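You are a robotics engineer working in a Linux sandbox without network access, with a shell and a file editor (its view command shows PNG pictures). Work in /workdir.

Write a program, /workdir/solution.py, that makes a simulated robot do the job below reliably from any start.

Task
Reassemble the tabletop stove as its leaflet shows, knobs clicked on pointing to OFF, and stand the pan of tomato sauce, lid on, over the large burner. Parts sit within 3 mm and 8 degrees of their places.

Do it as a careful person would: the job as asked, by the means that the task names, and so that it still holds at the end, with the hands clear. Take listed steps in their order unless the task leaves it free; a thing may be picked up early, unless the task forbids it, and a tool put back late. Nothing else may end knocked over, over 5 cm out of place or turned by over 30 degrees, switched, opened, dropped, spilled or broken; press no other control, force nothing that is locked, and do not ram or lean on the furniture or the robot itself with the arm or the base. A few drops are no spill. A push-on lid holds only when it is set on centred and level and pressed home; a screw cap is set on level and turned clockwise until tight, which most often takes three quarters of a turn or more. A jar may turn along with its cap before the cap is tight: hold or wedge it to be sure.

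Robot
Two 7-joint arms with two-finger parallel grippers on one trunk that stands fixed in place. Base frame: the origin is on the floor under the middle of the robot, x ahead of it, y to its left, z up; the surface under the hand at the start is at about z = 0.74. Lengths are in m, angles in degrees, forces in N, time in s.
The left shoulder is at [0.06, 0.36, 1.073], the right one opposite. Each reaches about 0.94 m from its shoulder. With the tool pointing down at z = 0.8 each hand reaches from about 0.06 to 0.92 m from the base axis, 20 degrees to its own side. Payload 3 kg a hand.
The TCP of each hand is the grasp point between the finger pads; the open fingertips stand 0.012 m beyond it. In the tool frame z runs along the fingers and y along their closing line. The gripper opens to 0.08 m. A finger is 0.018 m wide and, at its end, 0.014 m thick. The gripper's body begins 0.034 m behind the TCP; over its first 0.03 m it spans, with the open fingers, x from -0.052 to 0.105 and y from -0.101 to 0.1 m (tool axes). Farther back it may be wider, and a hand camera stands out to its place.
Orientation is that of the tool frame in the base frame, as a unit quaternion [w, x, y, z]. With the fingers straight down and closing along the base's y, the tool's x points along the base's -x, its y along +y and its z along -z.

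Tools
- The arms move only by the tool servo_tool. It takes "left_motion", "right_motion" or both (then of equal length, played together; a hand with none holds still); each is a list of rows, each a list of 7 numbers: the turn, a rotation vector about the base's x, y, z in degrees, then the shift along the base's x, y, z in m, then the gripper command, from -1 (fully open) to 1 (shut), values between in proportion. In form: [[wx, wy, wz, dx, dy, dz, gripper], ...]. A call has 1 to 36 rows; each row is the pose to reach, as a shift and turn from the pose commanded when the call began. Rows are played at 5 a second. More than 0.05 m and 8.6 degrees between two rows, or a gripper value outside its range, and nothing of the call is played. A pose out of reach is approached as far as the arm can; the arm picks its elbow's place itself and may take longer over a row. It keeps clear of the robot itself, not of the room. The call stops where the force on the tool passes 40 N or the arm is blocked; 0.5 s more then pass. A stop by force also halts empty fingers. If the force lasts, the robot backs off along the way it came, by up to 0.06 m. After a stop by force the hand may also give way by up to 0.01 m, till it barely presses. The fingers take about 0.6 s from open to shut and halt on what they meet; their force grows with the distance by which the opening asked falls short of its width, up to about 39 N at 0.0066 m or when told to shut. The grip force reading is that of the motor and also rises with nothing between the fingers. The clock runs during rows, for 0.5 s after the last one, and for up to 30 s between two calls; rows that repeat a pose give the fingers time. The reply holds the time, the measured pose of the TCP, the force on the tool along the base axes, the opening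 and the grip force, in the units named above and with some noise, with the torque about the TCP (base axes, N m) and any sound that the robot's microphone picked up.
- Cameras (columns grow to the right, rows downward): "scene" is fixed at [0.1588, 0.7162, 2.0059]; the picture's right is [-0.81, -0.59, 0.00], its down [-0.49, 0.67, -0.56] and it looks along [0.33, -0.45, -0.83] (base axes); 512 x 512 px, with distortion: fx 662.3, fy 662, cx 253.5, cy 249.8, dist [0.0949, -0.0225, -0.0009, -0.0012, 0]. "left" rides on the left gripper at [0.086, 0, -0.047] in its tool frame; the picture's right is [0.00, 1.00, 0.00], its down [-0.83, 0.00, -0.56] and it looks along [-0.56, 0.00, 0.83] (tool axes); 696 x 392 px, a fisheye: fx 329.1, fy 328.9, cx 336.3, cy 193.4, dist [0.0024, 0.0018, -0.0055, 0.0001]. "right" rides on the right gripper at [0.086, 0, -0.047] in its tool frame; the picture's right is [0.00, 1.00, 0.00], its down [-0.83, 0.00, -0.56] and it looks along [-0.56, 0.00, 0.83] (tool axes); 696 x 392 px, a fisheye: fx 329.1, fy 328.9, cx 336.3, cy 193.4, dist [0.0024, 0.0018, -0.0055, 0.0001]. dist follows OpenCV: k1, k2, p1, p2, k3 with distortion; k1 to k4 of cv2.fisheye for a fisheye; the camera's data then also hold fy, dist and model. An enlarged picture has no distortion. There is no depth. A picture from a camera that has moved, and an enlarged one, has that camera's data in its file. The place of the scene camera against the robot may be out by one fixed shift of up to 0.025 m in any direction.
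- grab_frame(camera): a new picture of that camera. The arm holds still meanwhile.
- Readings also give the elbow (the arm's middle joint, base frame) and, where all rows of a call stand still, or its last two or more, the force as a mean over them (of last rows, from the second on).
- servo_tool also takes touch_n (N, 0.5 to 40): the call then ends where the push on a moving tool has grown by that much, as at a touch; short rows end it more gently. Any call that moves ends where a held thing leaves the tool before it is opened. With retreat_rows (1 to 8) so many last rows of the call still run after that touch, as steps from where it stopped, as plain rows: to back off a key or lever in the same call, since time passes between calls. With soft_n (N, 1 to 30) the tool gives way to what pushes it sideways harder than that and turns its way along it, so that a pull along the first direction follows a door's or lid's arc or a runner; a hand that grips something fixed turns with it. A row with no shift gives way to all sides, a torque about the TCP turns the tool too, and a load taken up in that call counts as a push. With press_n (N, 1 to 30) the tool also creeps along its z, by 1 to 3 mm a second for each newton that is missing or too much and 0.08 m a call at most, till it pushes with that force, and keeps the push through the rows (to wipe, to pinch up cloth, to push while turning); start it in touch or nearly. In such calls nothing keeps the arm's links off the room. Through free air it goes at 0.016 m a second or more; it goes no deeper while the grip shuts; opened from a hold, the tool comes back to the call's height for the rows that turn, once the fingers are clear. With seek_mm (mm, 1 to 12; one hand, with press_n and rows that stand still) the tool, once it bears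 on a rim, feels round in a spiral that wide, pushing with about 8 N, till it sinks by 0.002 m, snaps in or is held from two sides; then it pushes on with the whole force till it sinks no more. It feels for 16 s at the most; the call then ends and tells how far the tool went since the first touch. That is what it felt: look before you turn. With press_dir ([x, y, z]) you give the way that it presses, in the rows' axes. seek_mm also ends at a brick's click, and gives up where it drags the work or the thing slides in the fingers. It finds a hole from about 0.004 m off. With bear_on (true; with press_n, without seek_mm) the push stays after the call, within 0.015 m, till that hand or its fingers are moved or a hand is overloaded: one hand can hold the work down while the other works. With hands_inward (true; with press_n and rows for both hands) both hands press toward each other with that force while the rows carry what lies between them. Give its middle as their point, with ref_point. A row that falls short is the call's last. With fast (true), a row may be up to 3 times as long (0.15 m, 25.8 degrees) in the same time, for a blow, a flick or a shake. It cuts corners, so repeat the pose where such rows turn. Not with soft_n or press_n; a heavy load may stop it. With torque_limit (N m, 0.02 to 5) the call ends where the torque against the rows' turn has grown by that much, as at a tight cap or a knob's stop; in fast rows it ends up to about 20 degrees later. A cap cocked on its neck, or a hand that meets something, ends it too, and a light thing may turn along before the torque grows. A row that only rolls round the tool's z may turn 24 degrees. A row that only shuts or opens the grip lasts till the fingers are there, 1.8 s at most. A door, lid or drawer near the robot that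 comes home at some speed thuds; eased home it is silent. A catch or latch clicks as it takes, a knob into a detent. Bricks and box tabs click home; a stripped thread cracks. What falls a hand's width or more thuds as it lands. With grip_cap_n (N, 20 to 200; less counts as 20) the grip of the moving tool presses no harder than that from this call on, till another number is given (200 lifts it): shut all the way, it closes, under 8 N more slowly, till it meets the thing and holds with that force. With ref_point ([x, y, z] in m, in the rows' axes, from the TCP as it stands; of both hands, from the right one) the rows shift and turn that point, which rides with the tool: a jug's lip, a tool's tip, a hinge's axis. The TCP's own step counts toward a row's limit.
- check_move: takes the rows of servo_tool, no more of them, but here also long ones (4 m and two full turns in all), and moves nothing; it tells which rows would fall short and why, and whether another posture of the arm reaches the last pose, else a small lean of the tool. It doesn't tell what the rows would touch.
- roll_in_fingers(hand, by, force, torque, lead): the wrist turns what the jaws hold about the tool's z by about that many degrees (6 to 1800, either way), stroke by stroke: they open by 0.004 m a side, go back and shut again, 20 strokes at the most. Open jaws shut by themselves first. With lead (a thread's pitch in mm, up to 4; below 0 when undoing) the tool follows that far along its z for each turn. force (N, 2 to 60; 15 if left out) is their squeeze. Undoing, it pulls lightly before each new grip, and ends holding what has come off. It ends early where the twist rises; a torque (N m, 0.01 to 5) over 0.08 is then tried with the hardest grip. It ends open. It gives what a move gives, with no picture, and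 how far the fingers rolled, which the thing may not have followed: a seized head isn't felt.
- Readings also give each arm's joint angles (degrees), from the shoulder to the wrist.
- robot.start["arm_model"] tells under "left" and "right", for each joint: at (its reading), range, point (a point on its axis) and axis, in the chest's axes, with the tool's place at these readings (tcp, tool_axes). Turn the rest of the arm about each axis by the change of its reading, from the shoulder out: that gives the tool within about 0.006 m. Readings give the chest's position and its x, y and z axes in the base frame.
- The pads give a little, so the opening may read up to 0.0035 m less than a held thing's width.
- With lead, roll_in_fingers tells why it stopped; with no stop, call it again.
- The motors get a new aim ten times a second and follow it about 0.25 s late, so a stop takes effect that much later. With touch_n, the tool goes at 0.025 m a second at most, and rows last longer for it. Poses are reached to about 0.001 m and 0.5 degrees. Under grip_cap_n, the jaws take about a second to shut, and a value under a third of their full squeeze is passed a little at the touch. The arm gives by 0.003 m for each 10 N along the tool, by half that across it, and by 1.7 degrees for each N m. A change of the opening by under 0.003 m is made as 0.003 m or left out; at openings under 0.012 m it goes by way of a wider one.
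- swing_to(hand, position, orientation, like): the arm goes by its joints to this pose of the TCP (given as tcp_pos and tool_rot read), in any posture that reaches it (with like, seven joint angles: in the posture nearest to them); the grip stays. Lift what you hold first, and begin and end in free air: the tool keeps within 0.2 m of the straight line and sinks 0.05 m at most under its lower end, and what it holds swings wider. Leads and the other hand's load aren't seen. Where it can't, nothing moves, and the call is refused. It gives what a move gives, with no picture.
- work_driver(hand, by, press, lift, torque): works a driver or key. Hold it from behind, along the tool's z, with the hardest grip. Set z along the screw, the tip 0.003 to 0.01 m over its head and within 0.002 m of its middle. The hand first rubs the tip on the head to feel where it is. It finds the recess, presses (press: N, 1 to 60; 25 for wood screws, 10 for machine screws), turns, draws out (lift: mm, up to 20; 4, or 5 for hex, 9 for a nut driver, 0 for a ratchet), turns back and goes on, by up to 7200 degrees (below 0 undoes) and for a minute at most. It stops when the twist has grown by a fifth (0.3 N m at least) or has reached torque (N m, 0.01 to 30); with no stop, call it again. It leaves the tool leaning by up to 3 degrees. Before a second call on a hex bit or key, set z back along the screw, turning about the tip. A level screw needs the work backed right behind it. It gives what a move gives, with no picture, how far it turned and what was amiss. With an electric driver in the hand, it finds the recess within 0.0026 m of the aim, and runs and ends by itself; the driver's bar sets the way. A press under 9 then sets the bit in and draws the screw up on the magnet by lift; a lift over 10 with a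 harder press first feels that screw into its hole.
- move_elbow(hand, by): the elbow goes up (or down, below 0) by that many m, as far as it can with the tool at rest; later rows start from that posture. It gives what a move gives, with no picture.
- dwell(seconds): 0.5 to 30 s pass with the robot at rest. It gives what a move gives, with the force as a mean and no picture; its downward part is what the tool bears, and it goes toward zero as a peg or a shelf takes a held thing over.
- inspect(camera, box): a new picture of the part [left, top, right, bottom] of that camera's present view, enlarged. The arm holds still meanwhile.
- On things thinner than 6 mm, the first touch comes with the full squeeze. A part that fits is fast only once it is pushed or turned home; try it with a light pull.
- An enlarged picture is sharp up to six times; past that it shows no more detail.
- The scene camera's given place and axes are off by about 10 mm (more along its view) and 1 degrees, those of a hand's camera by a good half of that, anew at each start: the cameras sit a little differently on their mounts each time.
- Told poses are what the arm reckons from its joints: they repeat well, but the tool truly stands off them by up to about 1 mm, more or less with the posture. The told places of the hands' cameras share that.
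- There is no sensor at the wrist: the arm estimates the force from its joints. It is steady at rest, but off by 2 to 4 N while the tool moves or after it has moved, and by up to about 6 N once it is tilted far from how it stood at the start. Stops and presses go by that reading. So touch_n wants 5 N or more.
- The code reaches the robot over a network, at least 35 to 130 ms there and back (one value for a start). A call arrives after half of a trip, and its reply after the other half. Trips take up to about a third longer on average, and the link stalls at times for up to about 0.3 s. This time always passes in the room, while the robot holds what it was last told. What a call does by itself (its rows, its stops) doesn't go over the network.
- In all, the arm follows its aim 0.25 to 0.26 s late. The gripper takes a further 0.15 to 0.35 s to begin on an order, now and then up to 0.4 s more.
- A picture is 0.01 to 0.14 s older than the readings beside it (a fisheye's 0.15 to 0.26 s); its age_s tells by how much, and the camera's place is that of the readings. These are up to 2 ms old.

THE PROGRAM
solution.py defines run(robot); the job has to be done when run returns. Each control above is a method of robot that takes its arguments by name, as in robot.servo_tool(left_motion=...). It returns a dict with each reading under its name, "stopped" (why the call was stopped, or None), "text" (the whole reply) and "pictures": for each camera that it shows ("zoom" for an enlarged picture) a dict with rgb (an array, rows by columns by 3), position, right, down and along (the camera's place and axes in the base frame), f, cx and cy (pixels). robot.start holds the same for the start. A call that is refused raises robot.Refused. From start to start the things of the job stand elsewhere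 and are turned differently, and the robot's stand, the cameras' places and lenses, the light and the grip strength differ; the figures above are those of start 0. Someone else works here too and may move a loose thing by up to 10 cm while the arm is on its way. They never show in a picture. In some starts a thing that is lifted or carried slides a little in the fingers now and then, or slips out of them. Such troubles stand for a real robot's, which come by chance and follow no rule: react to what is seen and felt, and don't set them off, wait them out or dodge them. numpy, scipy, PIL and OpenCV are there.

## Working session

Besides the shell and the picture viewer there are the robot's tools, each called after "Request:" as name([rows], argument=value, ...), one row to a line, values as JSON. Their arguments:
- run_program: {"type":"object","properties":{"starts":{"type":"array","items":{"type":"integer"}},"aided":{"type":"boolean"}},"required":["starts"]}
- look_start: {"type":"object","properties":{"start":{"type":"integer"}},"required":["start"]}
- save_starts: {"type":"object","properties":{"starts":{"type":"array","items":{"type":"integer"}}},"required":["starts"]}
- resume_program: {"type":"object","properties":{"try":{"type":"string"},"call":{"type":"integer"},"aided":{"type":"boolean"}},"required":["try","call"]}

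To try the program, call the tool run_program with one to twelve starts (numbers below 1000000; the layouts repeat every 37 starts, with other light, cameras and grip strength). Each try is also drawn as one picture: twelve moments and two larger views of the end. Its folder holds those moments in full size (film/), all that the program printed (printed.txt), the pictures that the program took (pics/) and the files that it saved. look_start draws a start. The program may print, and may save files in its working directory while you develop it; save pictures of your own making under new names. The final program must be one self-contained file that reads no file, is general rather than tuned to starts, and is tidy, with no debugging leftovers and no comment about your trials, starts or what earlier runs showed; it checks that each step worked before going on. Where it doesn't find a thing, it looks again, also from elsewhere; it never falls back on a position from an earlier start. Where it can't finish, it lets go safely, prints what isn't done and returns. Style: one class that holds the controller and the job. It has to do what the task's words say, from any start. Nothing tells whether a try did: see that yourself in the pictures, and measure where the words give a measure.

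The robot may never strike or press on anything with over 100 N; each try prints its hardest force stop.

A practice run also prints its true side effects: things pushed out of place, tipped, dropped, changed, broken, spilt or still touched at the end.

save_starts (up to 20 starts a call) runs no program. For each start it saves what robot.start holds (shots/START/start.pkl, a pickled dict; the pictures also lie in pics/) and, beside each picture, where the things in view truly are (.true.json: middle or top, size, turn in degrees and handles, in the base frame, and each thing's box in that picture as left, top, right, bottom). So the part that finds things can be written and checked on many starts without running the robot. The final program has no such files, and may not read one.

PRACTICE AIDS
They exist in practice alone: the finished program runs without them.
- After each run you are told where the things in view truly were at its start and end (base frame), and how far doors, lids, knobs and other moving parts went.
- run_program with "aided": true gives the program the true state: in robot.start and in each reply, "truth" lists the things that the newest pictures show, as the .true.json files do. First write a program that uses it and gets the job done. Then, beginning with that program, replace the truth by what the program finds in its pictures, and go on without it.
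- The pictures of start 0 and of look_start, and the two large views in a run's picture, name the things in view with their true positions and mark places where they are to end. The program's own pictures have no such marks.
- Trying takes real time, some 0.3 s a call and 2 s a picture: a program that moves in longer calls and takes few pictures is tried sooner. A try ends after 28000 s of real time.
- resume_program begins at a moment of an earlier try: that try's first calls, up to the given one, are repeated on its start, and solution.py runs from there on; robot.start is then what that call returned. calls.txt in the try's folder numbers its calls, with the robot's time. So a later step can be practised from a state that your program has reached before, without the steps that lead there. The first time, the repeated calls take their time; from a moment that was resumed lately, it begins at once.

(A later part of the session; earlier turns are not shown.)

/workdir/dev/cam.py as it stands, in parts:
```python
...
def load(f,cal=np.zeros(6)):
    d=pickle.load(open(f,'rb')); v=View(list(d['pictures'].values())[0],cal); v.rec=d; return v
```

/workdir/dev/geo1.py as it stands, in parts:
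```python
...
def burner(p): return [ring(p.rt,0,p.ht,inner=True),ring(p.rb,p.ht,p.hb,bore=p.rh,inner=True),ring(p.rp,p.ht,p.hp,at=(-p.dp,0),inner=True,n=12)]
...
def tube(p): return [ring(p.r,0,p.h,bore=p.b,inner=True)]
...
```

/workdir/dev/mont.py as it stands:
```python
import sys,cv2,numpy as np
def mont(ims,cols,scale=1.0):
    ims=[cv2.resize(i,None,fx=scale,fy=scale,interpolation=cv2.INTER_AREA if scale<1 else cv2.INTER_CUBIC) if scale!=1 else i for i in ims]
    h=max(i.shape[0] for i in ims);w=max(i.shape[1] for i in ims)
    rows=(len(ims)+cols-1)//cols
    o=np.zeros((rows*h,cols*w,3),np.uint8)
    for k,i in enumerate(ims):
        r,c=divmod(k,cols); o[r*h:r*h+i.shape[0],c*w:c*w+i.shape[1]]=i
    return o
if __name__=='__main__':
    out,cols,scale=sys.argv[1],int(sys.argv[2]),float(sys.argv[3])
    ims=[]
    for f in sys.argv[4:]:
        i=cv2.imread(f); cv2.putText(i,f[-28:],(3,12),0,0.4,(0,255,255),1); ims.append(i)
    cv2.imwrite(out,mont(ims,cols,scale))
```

View /workdir/view/a.png

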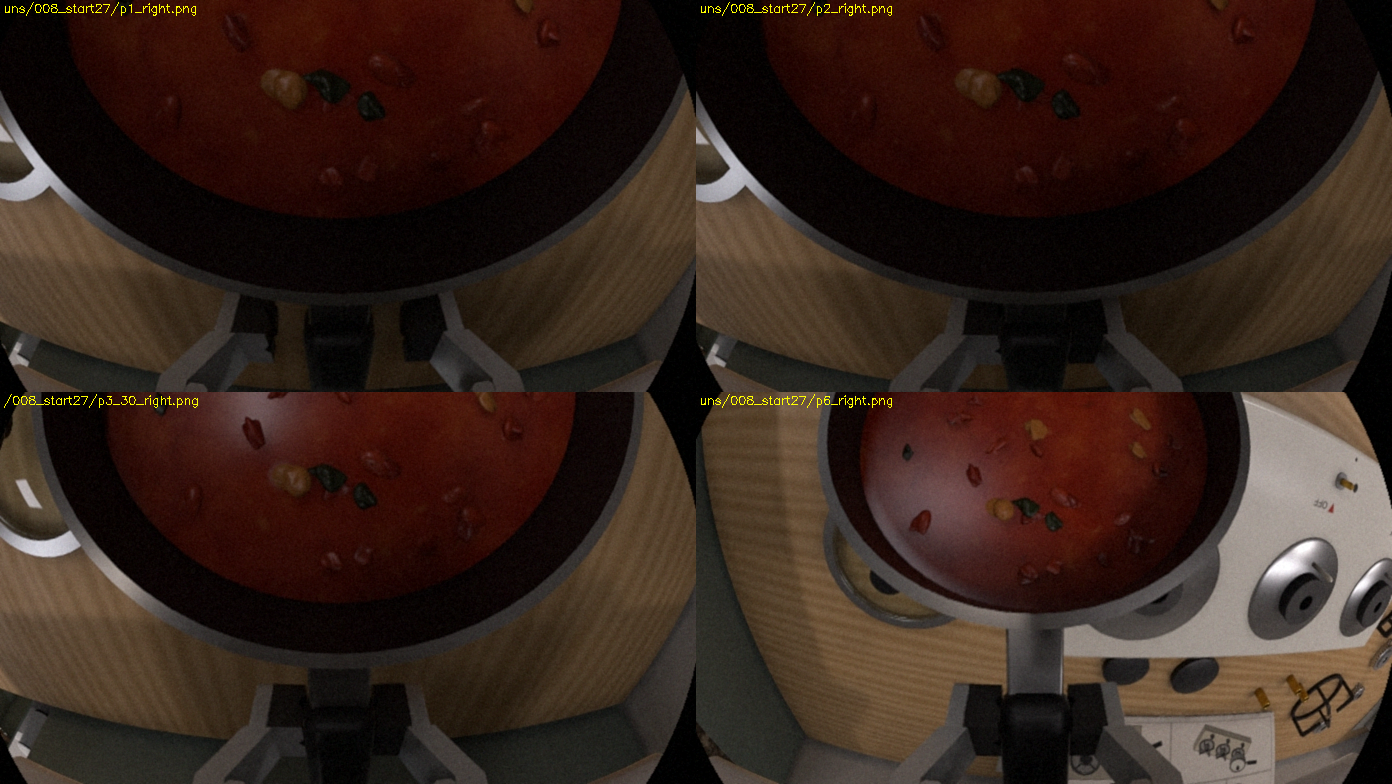

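View /workdir/runs/008_start27/film.png

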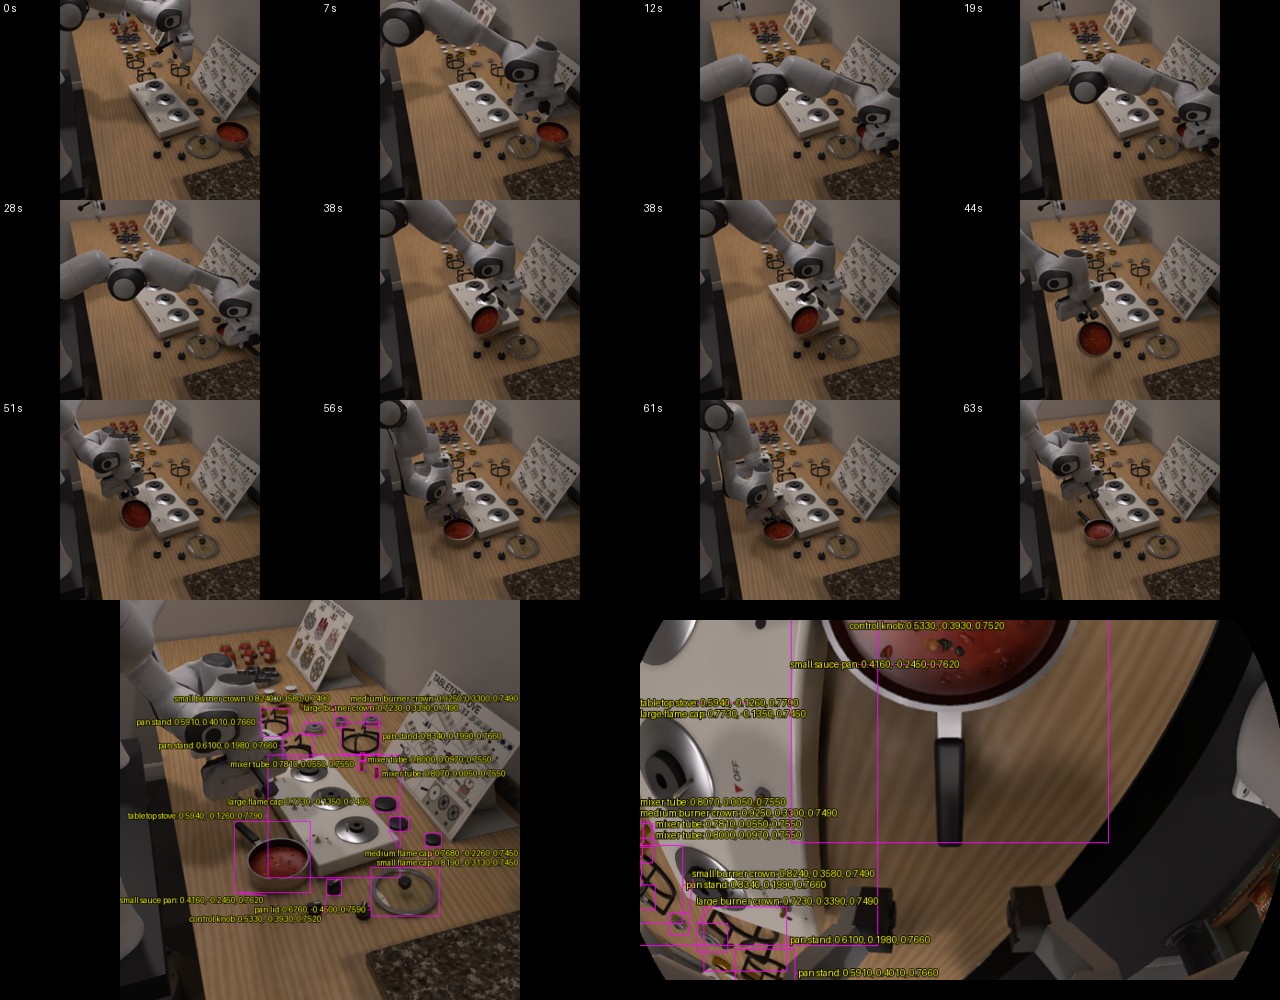

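```bash
mkdir -p /workdir/src; cd /workdir; cat > src/a_geometry.py <<'E'
"""Reassemble the tabletop stove as its leaflet shows and stand the lidded pan over the large burner.

Every part is found and measured with the hand cameras, by fitting the outline of its shape to
the pictures. Poses are 4 x 4 matrices in the base frame; lengths are in m, angles in degrees.
A hand's frame sits at its TCP, with z toward the wrist, y along the closing line and the camera
on its -x side. A stance is a hand's pose as (x, y, z, yaw, pitch).
"""
from types import SimpleNamespace as Record

import cv2
import numpy as np
from numpy.linalg import inv, norm
from scipy.optimize import least_squares
from scipy.spatial.transform import Rotation

MM = 0.001
TABLE = 0.74
HANDS = ("left", "right")


# ---------------------------------------------------------------- poses

def frame(x=0.0, y=0.0, z=0.0, yaw=0.0, pitch=0.0):
    """The pose, or array of poses, turned by yaw about z and then by pitch about its own y."""
    x, y, z, yaw, pitch = np.broadcast_arrays(x, y, z, np.radians(yaw), np.radians(pitch))
    c, s, cp, sp, zero = np.cos(yaw), np.sin(yaw), np.cos(pitch), np.sin(pitch), np.zeros(x.shape)
    rows = [c * cp, -s, c * sp, x, s * cp, c, s * sp, y, -sp, zero, cp, z, zero, zero, zero, zero + 1]
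    return np.stack(rows, -1).reshape(x.shape + (4, 4))


def stance_of(pose):
    yaw = np.arctan2(-pose[..., 0, 1], pose[..., 1, 1])
    pitch = np.arctan2(-pose[..., 2, 0], pose[..., 2, 2])
    return np.concatenate([pose[..., :3, 3], np.degrees(np.stack([yaw, pitch], -1))], -1)


def frame_of(stance):
    return frame(*np.moveaxis(stance, -1, 0))


def twisted(twist):
    """The pose given by a shift and a rotation vector (radians)."""
    pose = frame(*twist[:3])
    pose[:3, :3] = Rotation.from_rotvec(twist[3:]).as_matrix()
    return pose


def twist_of(pose):
    return np.r_[pose[:3, 3], Rotation.from_matrix(pose[:3, :3]).as_rotvec()]


def apply(pose, points):
    return points @ np.swapaxes(pose[..., :3, :3], -1, -2) + pose[..., None, :3, 3].squeeze(() if pose.ndim > 2 else 0)


def unit(vectors):
    return vectors / (norm(vectors, axis=-1, keepdims=True) + 1e-12)


def wrap(angle, period=360):
    return (angle + period / 2) % period - period / 2


def tilt_of(pose):
    return np.degrees(np.arccos(np.clip(pose[2, 2], -1, 1)))


# ---------------------------------------------------------------- shapes (their measures in mm)

def ring(radius, z, bore=0.0, top=None, at=(0, 0), marked=False):
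    """An upright cylinder, cone or tube. The edges of a marked solid show inside the outline too."""
    return Record(radius=radius * MM, top=(top or radius) * MM, bore=bore * MM, z=np.multiply(z, MM),
                  pose=frame(at[0] * MM, at[1] * MM), marked=marked)


def bar(x, y, z, turn=0.0, marked=False):
    return Record(radius=None, x=np.multiply(x, MM), y=np.multiply(y, MM), z=np.multiply(z, MM),
                  pose=frame(yaw=turn), marked=marked)


def both_sides(x, y, z, **options):
    return [bar(x, y, z, **options), bar(x, (-y[1], -y[0]), z, **options)]


def crown_shape(r):
    return [ring(r, (0, 14), bore=7.75, marked=True), ring(r - 7, (14, 18.55), bore=7.75, top=r - 7.8, marked=True),
            *both_sides((-r - 8.8, 1 - r), (3.4, 6), (0, 5.5), marked=True)]


def burner_shape(r, y):
    return [ring(50.2, (0, 2.2), at=(BURNER_X, y), marked=True),
            ring(r - 2, (3, 15), bore=7.45, at=(BURNER_X, y), marked=True),
            ring(2.2, (3, 29), at=(BURNER_X - r - 5.5, y), marked=True)]


def spindle_shape(y):
    return [ring(7, (0, 1.9), at=(SPINDLE_X, y), marked=True), ring(3, (1.9, 12.2), at=(SPINDLE_X, y), marked=True),
            ring(3.6, (0, 0.1), at=(-74.1, y + 23.9), marked=True),
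            ring(1.5, (0, 0.1), at=(-95.85, y + 13.5), marked=True)]


def hand_shape(gap):
    half = gap / MM / 2
    return [*both_sides((-9, 9), (half, half + 14), (-12, 0)), *both_sides((-10, 10), (half, half + 19), (0, 14)),
            *both_sides((-11, 11), (half, half + 27), (14, 34)),
            bar((-22, 22), (-102, 102), (34, 70)), bar((-30, 30), (-102, 102), (70, 110)),
            bar((30, 55), (-20, 20), (46, 88)), ring(21, (47, 92), at=(-97, 0)), ring(48, (110, 250))]


# The stove's frame lies in the middle of its top, with x toward its rear.
STOVE_HEIGHT = 50 * MM
BURNER_X, SPINDLE_X = 28, -74
SIZES = {"large": (30, 145), "medium": (25, 0), "small": (20, -145)}  # radius of the crown, y of the burner
BURNERS = {size: burner_shape(r, y) for size, (r, y) in SIZES.items()}
SPINDLES = {size: spindle_shape(y) for size, (r, y) in SIZES.items()}
FITTINGS = [solid for size in SIZES for solid in BURNERS[size] + SPINDLES[size]]
STOVE = [bar((-105, 105), (-220, 220), (-50, 0))] + FITTINGS

# A part's frame lies in the middle of its underside.
SHAPES = {
    "tube": [ring(7, (0, 29.8), bore=4.45, marked=True)],
    **{f"{size} crown": crown_shape(r) for size, (r, _) in SIZES.items()},
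    **{f"{size} cap": [ring(r - 0.1, (0, 8.5))] for size, (r, _) in SIZES.items()},
    "knob": [ring(15.9, (0, 12.6)), bar((-14.2, 14.2), (-5.3, 5.3), (12.6, 23.5)),
             bar((0, 13), (-1.56, 1.56), (25.3, 25.5), marked=True)],
    "stand": [ring(60.35, (0, 7.1), bore=53.7)] + [
        bar(x, (-2.9, 2.9), z, turn) for turn in (45, 135, 225, 315)
        for x, z in (((54.5, 61), (7.1, 48)), ((19, 58), (44.5, 51)))],
    "pan": [ring(71, (2, 44.65), bore=66.8, marked=True), bar((71, 91), (-8, 8), (32, 36)),
            bar((91, 179), (-10, 10), (28, 40.5))],
    "lid": [ring(71.6, (4.5, 8.4), bore=62.4), ring(11.1, (24, 38.3))],
}


def edges(solids, eye=None, spacing=2 * MM):
    """Points along the edges of the solids, their tangents, and whether they are marked."""
    points, tangents, marked = [], [], []
    for solid in solids:
        lines, circles = [], []
        if solid.radius:
            circles = [(solid.radius, solid.z[0]), (solid.top, solid.z[1])]
            circles += [(solid.bore, z) for z in solid.z if solid.bore]
            if eye is not None:
                x, y, _ = apply(inv(solid.pose), eye)
                spread = np.arccos(min(1, solid.radius / np.hypot(x, y)))
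                for angle in np.arctan2(y, x) + np.array([-spread, spread]):
                    lines.append([(r * np.cos(angle), r * np.sin(angle), z) for r, z in circles[:2]])
        else:
            lines += [[(x, y, z) for x in solid.x] for y in solid.y for z in solid.z]
            lines += [[(x, y, z) for y in solid.y] for x in solid.x for z in solid.z]
            lines += [[(x, y, z) for z in solid.z] for x in solid.x for y in solid.y]
        own = []
        for r, z in circles:
            angle = np.linspace(0, 2 * np.pi, int(np.clip(2 * np.pi * r / spacing, 20, 96)), endpoint=False)
            c, s = np.cos(angle), np.sin(angle)
            own.append(np.c_[r * c, r * s, z + 0 * c, -s, c, 0 * c])
        for start, end in np.array(lines):
            count = min(int(norm(end - start) / spacing + 0.5), 24)
            steps = (np.arange(count)[:, None] + 0.5) / max(count, 1)
            own.append(np.c_[start + steps * (end - start), np.tile(unit(end - start), (count, 1))])
        own = np.vstack(own)
        points.append(apply(solid.pose, own[:, :3]))
        tangents.append(own[:, 3:] @ solid.pose[:3, :3].T)
        marked.append(np.full(len(own), solid.marked))
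    return np.vstack(points), np.vstack(tangents), np.concatenate(marked)


def first_hit(solids, eye, points):
    """How far the rays from the eye through the points run before they meet a solid."""
    def slab(start, way, limits):
        return np.sort([(limits[0] - start) / way, (limits[1] - start) / way], 0)

    def disc(start, way, radius):
        a, b = (way[:, :2] ** 2).sum(1), way[:, :2] @ start[:2]
        square = b * b - a * (start[:2] @ start[:2] - radius ** 2)
        root = np.sqrt(np.maximum(square, 0))
        return np.where(square > 0, [(-b - root) / a, (root - b) / a], [[np.inf], [-np.inf]])

    rays, nearest = unit(points - eye), np.full(len(points), np.inf)
    for solid in solids:
        start, way = (eye - solid.pose[:3, 3]) @ solid.pose[:3, :3], rays @ solid.pose[:3, :3] + 1e-12
        spans = [slab(start[2], way[:, 2], solid.z)]
        if solid.radius:
            spans.append(disc(start, way, min(solid.radius, solid.top)))
        else:
            spans += [slab(start[0], way[:, 0], solid.x), slab(start[1], way[:, 1], solid.y)]
        enter, leave = np.max(spans, 0)[0], np.min(spans, 0)[1]
        if solid.radius and solid.bore:
            into, out = disc(start, way, solid.bore)
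            enter = np.where((into < enter) & (enter < out), out, enter)
        nearest = np.minimum(nearest, np.where((0 < enter) & (enter < leave), enter, np.inf))
    return nearest


def skin(solids, spacing):
    """Points that cover the undersides and flanks of the solids."""
    points = []
    for solid in solids:
        limits = [(-solid.radius, solid.radius)] * 2 if solid.radius else [solid.x, solid.y]
        step = spacing * (1 + solid.z[0] / 0.04) if solid.z[0] > 0 else spacing
        axes = [np.linspace(low, high, int((high - low) / step) + 2) for low, high in [*limits, solid.z]]
        grid = np.stack(np.meshgrid(*axes, indexing="ij"), -1)
        outer = np.ones(grid.shape[:3], bool)
        outer[1:-1, 1:-1, 1:] = False
        own = grid[outer]
        if solid.radius:
            own[:, :2] = unit(own[:, :2]) * abs(own[:, :2]).max(1, keepdims=True)
        points.append(apply(solid.pose, own))
    return np.vstack(points)


# ---------------------------------------------------------------- the arms

SHOULDERS = {"left": np.array([0.06, 0.36, 1.073]), "right": np.array([0.06, -0.36, 1.073])}
WRIST_TURN = {"left": (-209, 119), "right": (-119, 209)}  # of the hand's yaw against the forearm
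UPPER_ARM, FOREARM, FOREARM_BEND = 0.3266, 0.3928, np.radians(12)


def posture(hand, poses):
    """How the arm takes these poses with its elbow up.

    Gives the hand's yaw counted the way the wrist turns, the elbow's place, and the slack: the
    least distance from a limit of the arm, in steps of 10 mm or 8 degrees.
    """
    shoulder, up, stance = SHOULDERS[hand], poses[..., :3, 2], stance_of(poses)
    flange = poses[..., :3, 3] + 0.207 * up
    offset = unit((flange - shoulder) * [1, 1, 0])
    upright = abs(stance[..., 4]) < 3
    for _ in range(6):
        wrist = flange - 0.088 * offset - shoulder
        reach, level = norm(wrist, axis=-1), unit(wrist * [1, 1, 0])
        bend = np.arccos(np.clip((reach ** 2 + FOREARM ** 2 - UPPER_ARM ** 2) / (2 * reach * FOREARM), -1, 1))
        slope = (np.arcsin(wrist[..., 2] / reach) - bend)[..., None]
        forearm = level * np.cos(slope - FOREARM_BEND) + np.sin(slope - FOREARM_BEND) * [0, 0, 1]
        along = (forearm * up).sum(-1)
        offset = np.where(upright[..., None], level, unit(forearm - along[..., None] * up))
    elbow = shoulder + wrist - FOREARM * (level * np.cos(slope) + np.sin(slope) * [0, 0, 1])
    low, high = WRIST_TURN[hand]
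    middle = (low + high) / 2
    turn = -np.degrees(np.arctan2((offset * poses[..., :3, 1]).sum(-1), (offset * poses[..., :3, 0]).sum(-1)))
    turn = middle + wrap(turn - middle)
    heading = np.degrees(np.arctan2(level[..., 1], level[..., 0])) + turn
    kink = np.where(upright, 90, np.degrees(np.arccos(np.clip(-along, -1, 1))))
    outward = np.where((offset * level).sum(-1) > 0.2, np.inf, -1)
    slack = np.min([(0.712 - reach) / 0.01, (reach - 0.235) / 0.01, (high - 4 - turn) / 8, (turn - low - 4) / 8,
                    (kink - 22) / 8, outward], 0)
    return Record(yaw=heading + wrap(stance[..., 3] - heading), elbow=elbow, slack=slack, turn=turn, kink=kink, reach=reach)


def stance_for(hand, pose):
    stance = stance_of(pose)
    stance[..., 3] = posture(hand, pose).yaw
    return stance
E
cat > dev/t_ik.py <<'E'
exec(open('/workdir/src/a_geometry.py').read())
import re,glob,pickle
np.set_printoptions(suppress=True,precision=3,linewidth=200)
for f in ['runs/005_start1','runs/006_start1','runs/008_start27']:
  for l in open(f+'/printed.txt'):
    m=re.match(r'(\w+) go \[(.*?)\] (\S+) (\S+) err \[(.*?)\] (\[.*?\])',l)
    if m:
        p=np.array(m[2].split(),float); P=posture(m[1],frame(*p,float(m[3]),float(m[4])))
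        print(m[1],p,m[3],m[4],m[5],'yaw %.0f turn %.0f kink %.0f reach %.3f slack %.1f'%(P.yaw,P.turn,P.kink,P.reach,P.slack),m[6])
print(len(skin(hand_shape(0.04),0.005)))
E
python3 dev/t_ik.py | cut -c1-200 | awk 'NR%2==0' | head -40
```

```text
right [ 0.533 -0.126  0.944] 0 0 -0.3 -0.3  0.  yaw 0 turn -26 kink 90 reach 0.446 slack 8.5 [0. 0. 0.]
right [ 0.548 -0.126  0.93 ] 0 20 0.4 0.7 0.4 yaw -0 turn -19 kink 67 reach 0.529 slack 5.7 [-0.19  0.04  0.27]
right [ 0.526 -0.113  0.971] -50 0 -0.1  0.6 -0.1 yaw -50 turn -78 kink 90 reach 0.452 slack 4.6 [-0.16  0.2   0.1 ]
right [ 0.526 -0.139  0.971] 50 0  0.3 -0.9  0.5 yaw 50 turn 25 kink 90 reach 0.441 slack 8.5 [ 0.05 -0.1  -0.2 ]
right [ 0.551 -0.134  0.971] 150 0 -0.1  0.2 -0.2 yaw 150 turn 125 kink 90 reach 0.465 slack 8.5 [-0.03 -0.11 -0.16]
right [ 0.534 -0.127  0.959] 190 20 -0.   0.1  0.4 yaw 190 turn 149 kink 18 reach 0.383 slack -0.5 [0.07 0.   0.15]
right [ 0.5  -0.5   1.05] 0 0 0.3 0.3 0.4 yaw -0 turn 18 kink 90 reach 0.417 slack 8.5 [-0.11  0.    0.23]
left [ 0.479 -0.126  1.062] 0 0 -0.1  0.1  0.2 yaw 0 turn 49 kink 90 reach 0.588 slack 8.2 [-0.11 -0.11  0.11]
left [ 0.474 -0.126  0.961] 0 -15 0.2 0.  0.2 yaw -0 turn 65 kink 40 reach 0.526 slack 2.3 [ 0.08 -0.06  0.24]
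left [ 0.526 -0.113  0.971] -50 0 -0.3  0.1  0.4 yaw -50 turn -5 kink 90 reach 0.586 slack 8.5 [ 0.1   0.21 -0.16]
left [ 0.551 -0.118  0.971] -150 0 -0.5  0.2  0.1 yaw -150 turn -106 kink 90 reach 0.606 slack 8.5 [-0.08 -0.14 -0.2 ]
left [ 0.534 -0.124  0.959] -220 20 -0.3 -0.2  0.1 yaw -220 turn -171 kink 25 reach 0.527 slack 0.4 [ 0.1   0.34 -0.28]
left [0.55 0.2  1.05] -48.094794218981534 0  0.   0.3 -0.1 yaw -48 turn -30 kink 90 reach 0.465 slack 8.5 [ 0.01 -0.26  0.09]
left [0.4  0.5  1.05] 0 0  0.2  0.3 -0.3 yaw 0 turn -22 kink 90 reach 0.335 slack 8.5 [-5.3, -31.9, -16.4, 152.0, -9.9, 59.3, -14.1]
right [ 0.816 -0.553  0.854] -91 0 -0.7 -0.1 -0.3 yaw -91 turn -77 kink 90 reach 0.693 slack 1.9 [-7.3, 59.5, -12.2, 58.7, 11.7, 62.7, 72.3]
right [ 0.816 -0.553  0.774] -91 0 1.  0.1 0.6 yaw -91 turn -77 kink 90 reach 0.699 slack 1.3 [-8.2, 68.7, -11.3, 53.6, 12.2, 58.7, 72.3]
right [ 0.816 -0.553  0.782] -91 0 0.  0.4 0.7 yaw -91 turn -77 kink 90 reach 0.698 slack 1.4 [-8.1, 67.4, -11.3, 54.7, 12.3, 59.1, 72.2]
right [ 0.816 -0.553  0.794] -91 0  0.  -0.2  0.7 yaw -91 turn -77 kink 90 reach 0.696 slack 1.6 [-8.0, 65.6, -11.3, 56.4, 12.4, 58.7, 71.9]
left [0.4  0.05 0.85] -90 0 0.3 0.  0.1 yaw -90 turn -48 kink 90 reach 0.372 slack 8.5 [36.0, 9.8, 5.9, 145.3, -2.1, 24.8, -46.2]
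right [ 0.4 -0.2  0.9] 110 0 -0.5  0.   0.3 yaw 110 turn 85 kink 90 reach 0.290 slack 5.5 [3.9, -11.2, 23.1, 160.4, 9.0, 30.1, -91.1]
```

```bash
cd /workdir; cat > src/b_vision.py <<'E'


# ---------------------------------------------------------------- seeing

MOUNT = frame(-0.086, 0, 0.047, 0, 55.8) @ np.array([[0, 0, 1, 0], [1, 0, 0, 0], [0, 1, 0, 0], [0, 0, 0, 1.0]])
RESTING = (5 * MM, 5 * MM, 1 * MM, 0.1, 0.1, 20)  # how far a pose may be off: x, y, z and the turns about them


def view_of(picture, hand_pose, mount, gap):
    """A hand camera's picture, as logarithms of brightness and colour, with what it takes to measure in it."""
    rgb = picture["rgb"].astype(np.float32)
    red, green, blue = np.moveaxis(np.log(rgb + 0.12 * rgb.mean() + 2), -1, 0)
    fisheye = picture.get("model") == "fisheye"
    return Record(image=np.dstack([(red + green + blue) / 3, 1.2 * (red - blue), 1.2 * (red - green)]), rgb=picture["rgb"],
                  focal=np.array([picture["f"], picture.get("fy", picture["f"])]),
                  centre=np.array([picture["cx"], picture["cy"]]) - ((0.55, 0.8) if fisheye else 0.5),
                  lens=np.array(picture["dist"][:4]) if fisheye else None,
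                  hand=hand_pose, camera=hand_pose @ mount, fingers=hand_shape(gap)[:6], blurred={})


def project(view, points):
    local = (points - view.camera[:3, 3]) @ view.camera[:3, :3]
    if view.lens is None:
        return local[..., :2] / np.maximum(local[..., 2:], 1e-3) * view.focal + view.centre
    off_axis = norm(local[..., :2], axis=-1, keepdims=True) + 1e-9
    angle = np.minimum(np.arctan2(off_axis, local[..., 2:]), 1.5)
    angle = angle * np.polyval([*view.lens[::-1], 1], angle ** 2)
    return local[..., :2] / off_axis * angle * view.focal + view.centre


def in_picture(view, pixels):
    height, width = view.image.shape[:2]
    inside = ((pixels > 3) & (pixels < (width - 4, height - 4))).all(-1)
    return inside if view.lens is None else inside & (norm(pixels - view.centre, axis=-1) < 0.47 * width)


def pixel_size(view, point):
    return norm(point - view.camera[:3, 3]) / view.focal[0]


def sample(view, points, blur=0.0):
    """The picture's values at a two-way array of points, blurred over that many pixels."""
    level = int(round(2 * np.log2(max(blur, 0.7))))
    if level not in view.blurred:
        view.blurred[level] = cv2.GaussianBlur(view.image, (0, 0), 2 ** (level / 2))
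    pixels = project(view, points).astype(np.float32)
    return cv2.remap(view.blurred[level], pixels[..., 0], pixels[..., 1], cv2.INTER_LINEAR,
                     borderMode=cv2.BORDER_REPLICATE)


def outline(view, solids, pose, others=()):
    """The points of a shape's edges that the view should show, and the direction across the edge at each."""
    camera = view.camera[:3, 3]
    eye = apply(inv(pose), camera)
    points, tangents, marked = edges(solids, eye)
    across = unit(np.cross(tangents, points - eye))
    beside = first_hit(solids, eye, np.vstack([points, points + 0.4 * MM * across, points - 0.4 * MM * across]))
    straight, left, right = beside.reshape(3, -1)
    keep = (straight > norm(points - eye, axis=1) - 0.4 * MM) & (marked | np.isinf(left) | np.isinf(right))
    points, across = apply(pose, points[keep]), across[keep] @ pose[:3, :3].T
    keep = in_picture(view, project(view, points))
    for other, other_pose in [(view.fingers, view.hand), *others]:
        if keep.any():
            both = np.vstack([points[keep] + 0.8 * MM * across[keep], points[keep] - 0.8 * MM * across[keep]])
            hit = first_hit(other, apply(inv(other_pose), camera), apply(inv(other_pose), both))
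            keep[keep] = (hit > norm(both - camera, axis=1) - 2 * MM).reshape(2, -1).all(0)
    return points[keep], across[keep]


def contrast(view, points, across, step):
    """From 0 to 1, how clear an edge the picture has at these points."""
    step = max(step, pixel_size(view, points.reshape(-1, 3).mean(0)))
    blur = 0.5 * step / pixel_size(view, points.reshape(-1, 3).mean(0))
    change = norm(sample(view, points + step * across, blur) - sample(view, points - step * across, blur), axis=-1)
    return change ** 2 / (change ** 2 + 0.25 ** 2)


def best_shift(views, solids, pose, reach, others=()):
    """The pose, slid by up to reach to where its outline meets most edges."""
    steps = np.linspace(-reach, reach, 25)
    shifts = np.stack(np.meshgrid(steps, steps, 0), -1).reshape(-1, 1, 3)
    score = -norm(shifts[:, 0], axis=1) / reach * 0.01
    for view in views:
        points, across = outline(view, solids, pose, others)
        every = len(points) // 200 + 1
        if len(points):
            score += contrast(view, points[::every] + shifts, across[::every], reach / 12).mean(1)
    return frame(*shifts[score.argmax(), 0]) @ pose


def best_turn(views, solids, pose, turns, others=()):
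    """The pose, turned by that of the angles at which its outline meets most edges."""
    def score(turn):
        total = 0
        for view in views:
            points, across = outline(view, solids, pose @ frame(yaw=turn), others)
            if len(points):
                total += (contrast(view, points[None], across, 0.8 * MM) - 0.3).sum()
        return total
    return pose @ frame(yaw=max(turns, key=score))


def edge_offsets(view, points, across, reach):
    """How far across from each point the picture's edge lies, and from 0 to 1 how clear it is."""
    pixel = pixel_size(view, points.mean(0))
    step = max(reach / 12, 0.7 * pixel)
    count = max(int(round(reach / step)), 4)
    offsets = np.arange(-count - 1, count + 2) * step
    profile = sample(view, points[:, None] + offsets[:, None] * across[:, None], 0.8 * step / pixel)
    slope = norm(profile[:, 2:] - profile[:, :-2], axis=-1)
    offsets, rows = offsets[1:-1], np.arange(len(points))
    peaks = np.pad((slope[:, 1:-1] >= slope[:, :-2]) & (slope[:, 1:-1] > slope[:, 2:]), ((0, 0), (1, 1)))
    best = (peaks * np.sqrt(slope) * np.exp(-0.8 * (offsets / offsets[-1]) ** 2))[:, 1:-1].argmax(1) + 1
    before, peak, after = (slope[rows, best + i] for i in (-1, 0, 1))
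    fine = np.clip(0.5 * (after - before) / np.maximum(2 * peak - before - after, 1e-6), -0.5, 0.5)
    return offsets[best] + fine * step, peaks[rows, best] * peak ** 2 / (peak ** 2 + 0.06 ** 2)


def fit(views, solids, pose, spread=RESTING, others=(), reaches=(2.5, 1.5, 1.0, 0.7, 0.5), pivot=None):
    """Settle a shape's outline onto the edges in the views.

    The spread tells how far the pose may be off, along and about the axes of the pivot (the shape's
    own frame if there is none). Gives the pose, the share of the outline that was found, the number
    of points looked for, and the information that the pictures hold about the pose.
    """
    pivot = pose if pivot is None else pivot
    prior = np.diag(np.r_[spread[:3], np.radians(spread[3:])] ** -2)
    shape_in_pivot, twist = inv(pivot) @ pose, np.zeros(6)
    for reach in np.multiply(reaches, MM):
        rows, offsets, clear, noise = [np.zeros((0, 6))], [[]], [[]], [[]]
        moved = pivot @ twisted(twist)
        for view in views:
            points, across = outline(view, solids, moved @ shape_in_pivot, others)
            if len(points):
                offset, strength = edge_offsets(view, points, across, reach)
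                way = across @ moved[:3, :3]
                rows.append(np.c_[way, np.cross(apply(inv(moved), points), way)])
                offsets.append(offset)
                clear.append(strength)
                noise.append(np.full(len(points), max(0.2 * reach, 0.6 * pixel_size(view, points.mean(0)))))
        rows, offsets, clear, noise = (np.concatenate(part) for part in (rows, offsets, clear, noise))
        change = np.zeros(6)
        for scale in (3, 2, 1, 1, 1):
            miss = (offsets - rows @ change) / noise
            weighted = rows.T * clear / (1 + (miss / scale) ** 2) / noise ** 2 / 8
            information = weighted @ rows
            change = np.linalg.solve(information + prior, weighted @ offsets - prior @ twist)
        twist += change
    found = (clear * np.exp(-(miss / 3) ** 2)).sum() / max(len(clear), 1)
    return Record(pose=pivot @ twisted(twist) @ shape_in_pivot, found=found, points=len(clear), information=information)


def calibrate(views, fits):
    """The correction to a camera's mount that makes all views agree on where the stove is, and that pose."""
    play = np.diag(np.r_[[0.25 * MM] * 3, [np.radians(0.06)] * 3] ** 2)
    weights = [np.linalg.cholesky(inv(inv(one.information + np.eye(6)) + play)).T for one in fits]

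    def misfit(x):
        correction, stove = twisted(x[:6]), fits[0].pose @ twisted(x[6:])
        seen = [view.camera @ correction @ inv(view.camera) @ one.pose for view, one in zip(views, fits)]
        errors = [weight @ twist_of(inv(stove) @ pose) for weight, pose in zip(weights, seen)]
        level = np.r_[(stove[2, 3] - TABLE - STOVE_HEIGHT) / MM, stove[2, :2] / 0.002]
        return np.concatenate([*errors, level, x[:6] / 0.02])

    result = least_squares(misfit, np.zeros(12), loss="soft_l1", f_scale=2.0, x_scale=1e-3)
    return twisted(result.x[:6]), fits[0].pose @ twisted(result.x[6:]), np.sqrt(np.mean(result.fun ** 2))
E
cat > dev/lib.py <<'E'
import sys,glob,pickle,time,warnings
sys.path.insert(0,'/workdir/dev')
from mont import mont
for _f in sorted(glob.glob('/workdir/src/[a-z]_*.py')): exec(compile(open(_f).read(),_f,'exec'))
np.set_printoptions(suppress=True,precision=3,linewidth=220)
def oldview(f,mount=MOUNT,gap=0.08):
    d=pickle.load(open(f,'rb')); t,R=d['pose']; H=np.eye(4); H[:3,:3]=R@np.diag([-1,1,-1]); H[:3,3]=t
    return view_of(list(d['pictures'].values())[0],H,mount,gap)
def draw(v,items,others=(),gamma=0.7,flip=True,text=''):
    im=((v.rgb[...,::-1]/255.)**gamma*255).astype(np.uint8).copy()
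    for k,(s,p) in enumerate(items):
        P,_=outline(v,s,p,others)
        for q in project(v,P): cv2.circle(im,tuple(int(round(x*8)) for x in q),10 if v.lens is None else 3,[(0,255,0),(255,0,255),(255,255,0)][k%3],-1,cv2.LINE_AA,3)
    if flip: im=im[::-1,::-1].copy()
    cv2.putText(im,text,(4,22),0,0.7,(0,255,255),2)
    return im
def show(p): return np.r_[p[:3,3]*1000,np.degrees(np.arctan2(p[1,0],p[0,0])),tilt_of(p)].round(2)
E
cat > dev/t_cal.py <<'E'
from lib import *
print(MOUNT)
ims=[]
for h in HANDS:
    V=[oldview(f) for f in sorted(glob.glob(f'runs/005_start1/calz_{h}_*.pkl'),key=lambda s:int(s.split('_')[-1][:-4]))]
    F=[]
    for v in V:
        t=time.time()
        p=best_shift([v],FITTINGS,frame(0.587,-0.126,0.79,0.45),0.018)
        f=fit([v],FITTINGS,p,(0.01,0.01,0.01,1,1,2),reaches=(4,2.5,1.5,1,.7,.5)); F.append(f)
        print(h,show(f.pose),round(f.found,2),f.points,np.sqrt(np.diag(inv(f.information+np.eye(6))))*1000,round(time.time()-t,2))
        ims.append(draw(v,[(FITTINGS,f.pose)]))
    D,X,e=calibrate(V,F); t=twist_of(D); print(t[:3]*1000,np.degrees(t[3:]),show(X),e)
    pickle.dump(MOUNT@D,open(f'dev/mount1_{h}.pkl','wb'))
    for sub in ([0,1,4,7,9,3],[1,2,7,9]) if h=='right' else ([0,1,2,4,6,8],[1,2,6,9]):
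        D,X,e=calibrate([V[i] for i in sub],[F[i] for i in sub]); t=twist_of(D); print(sub,t[:3]*1000,np.degrees(t[3:]),show(X),e)
cv2.imwrite('view/a.png',mont(ims[:12],4,0.55))
E
python3 dev/t_cal.py
```

```text
[[ 0.     0.827  0.562 -0.086]
 [ 1.     0.     0.     0.   ]
 [ 0.     0.562 -0.827  0.047]
 [ 0.     0.     0.     1.   ]]
left [ 583.71 -126.23  794.93    0.81    0.75] 0.77 1432 [0.128 0.122 0.166 1.444 2.378 1.006] 0.17
left [ 584.02 -127.24  794.95    0.76    1.08] 0.73 1459 [0.111 0.081 0.179 1.52  2.257 0.842] 0.16
left [ 584.91 -126.19  795.95    0.98    0.81] 0.77 1299 [0.109 0.12  0.182 1.55  2.977 0.858] 0.2
left [ 582.72 -126.82  793.66    0.69    0.83] 0.77 1440 [0.154 0.105 0.149 1.256 1.851 1.156] 0.15
left [ 585.17 -129.01  794.95    0.67    0.98] 0.76 1460 [0.102 0.101 0.174 1.419 2.443 0.803] 0.16
left [ 584.52 -123.69  794.52    0.88    0.59] 0.75 1460 [0.097 0.099 0.161 1.423 2.351 0.771] 0.21
left [ 586.96 -122.68  794.31    0.9     0.2 ] 0.74 1355 [0.08  0.106 0.211 1.606 2.714 0.637] 0.19
left [ 589.3  -124.43  794.33    0.84    0.06] 0.74 1364 [0.085 0.099 0.182 1.433 2.488 0.633] 0.18
left [ 589.79 -126.55  793.78    0.77    0.29] 0.66 1384 [0.099 0.125 0.185 1.613 2.753 0.768] 0.21
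left [ 587.89 -127.4   792.22    0.85    1.18] 0.56 1421 [0.094 0.119 0.247 2.243 3.833 0.728] 0.23
[-0.134  1.503  5.187] [0.249 0.01  0.529] [ 586.77 -126.68  790.6     0.37    0.45] 1.7072057260371107
[0, 1, 2, 4, 6, 8] [-0.87   1.522  5.333] [0.272 0.26  0.249] [ 586.79 -126.22  790.5     0.73    0.44] 0.9364176376085567
[1, 2, 6, 9] [0.48  1.556 6.012] [ 0.296 -0.173  0.934] [ 586.83 -127.3   789.73   -0.04    0.44] 2.269912918209317
right [ 577.64 -126.5   790.14    0.27    0.63] 0.79 1432 [0.121 0.118 0.164 1.443 2.411 0.949] 0.15
right [ 577.33 -128.51  790.42    0.26    0.8 ] 0.75 1459 [0.105 0.078 0.175 1.511 2.241 0.803] 0.18
right [ 578.15 -126.59  793.47    0.47    0.71] 0.77 1347 [0.102 0.117 0.18  1.548 2.974 0.803] 0.18
right [ 577.69 -127.06  787.93    0.17    0.53] 0.79 1440 [0.147 0.102 0.148 1.273 1.868 1.12 ] 0.15
right [ 580.63 -119.72  790.26    0.31    0.3 ] 0.76 1459 [0.094 0.098 0.161 1.417 2.358 0.748] 0.16
right [ 585.94 -117.49  790.35    0.34    0.17] 0.75 1328 [0.086 0.108 0.208 1.634 2.715 0.704] 0.16
right [ 580.8  -133.91  790.98    0.24    0.93] 0.77 1462 [0.097 0.099 0.173 1.422 2.43  0.769] 0.2
right [ 588.69 -135.86  791.      0.31    0.93] 0.78 1337 [0.08  0.109 0.237 1.683 2.664 0.661] 0.21
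right [ 595.21 -131.33  790.89    0.31    0.96] 0.77 1366 [0.081 0.101 0.185 1.464 2.381 0.617] 0.21
right [ 595.76 -125.29  790.69    0.22    0.87] 0.78 1385 [0.087 0.115 0.159 1.311 2.375 0.658] 0.17
right [ 595.75 -125.31  794.14    0.49    0.96] 0.76 1412 [0.074 0.103 0.163 1.384 2.493 0.562] 0.2
right [ 595.79 -123.83  790.36    0.21    0.71] 0.77 1438 [0.074 0.081 0.19  1.441 2.321 0.548] 0.2
[-2.533  7.23   5.14 ] [-0.124  0.632  0.101] [ 586.84 -126.55  790.61    0.55    0.44] 0.7807791555127167
[0, 1, 4, 7, 9, 3] [-3.022  6.873  5.55 ] [-0.122  0.821 -0.169] [ 586.78 -126.19  790.      0.88    0.41] 0.7416108859029822
[1, 2, 7, 9] [-2.319  6.954  5.388] [-0.118  0.607  0.188] [ 586.69 -126.72  790.19    0.44    0.38] 0.7738241002330037
```

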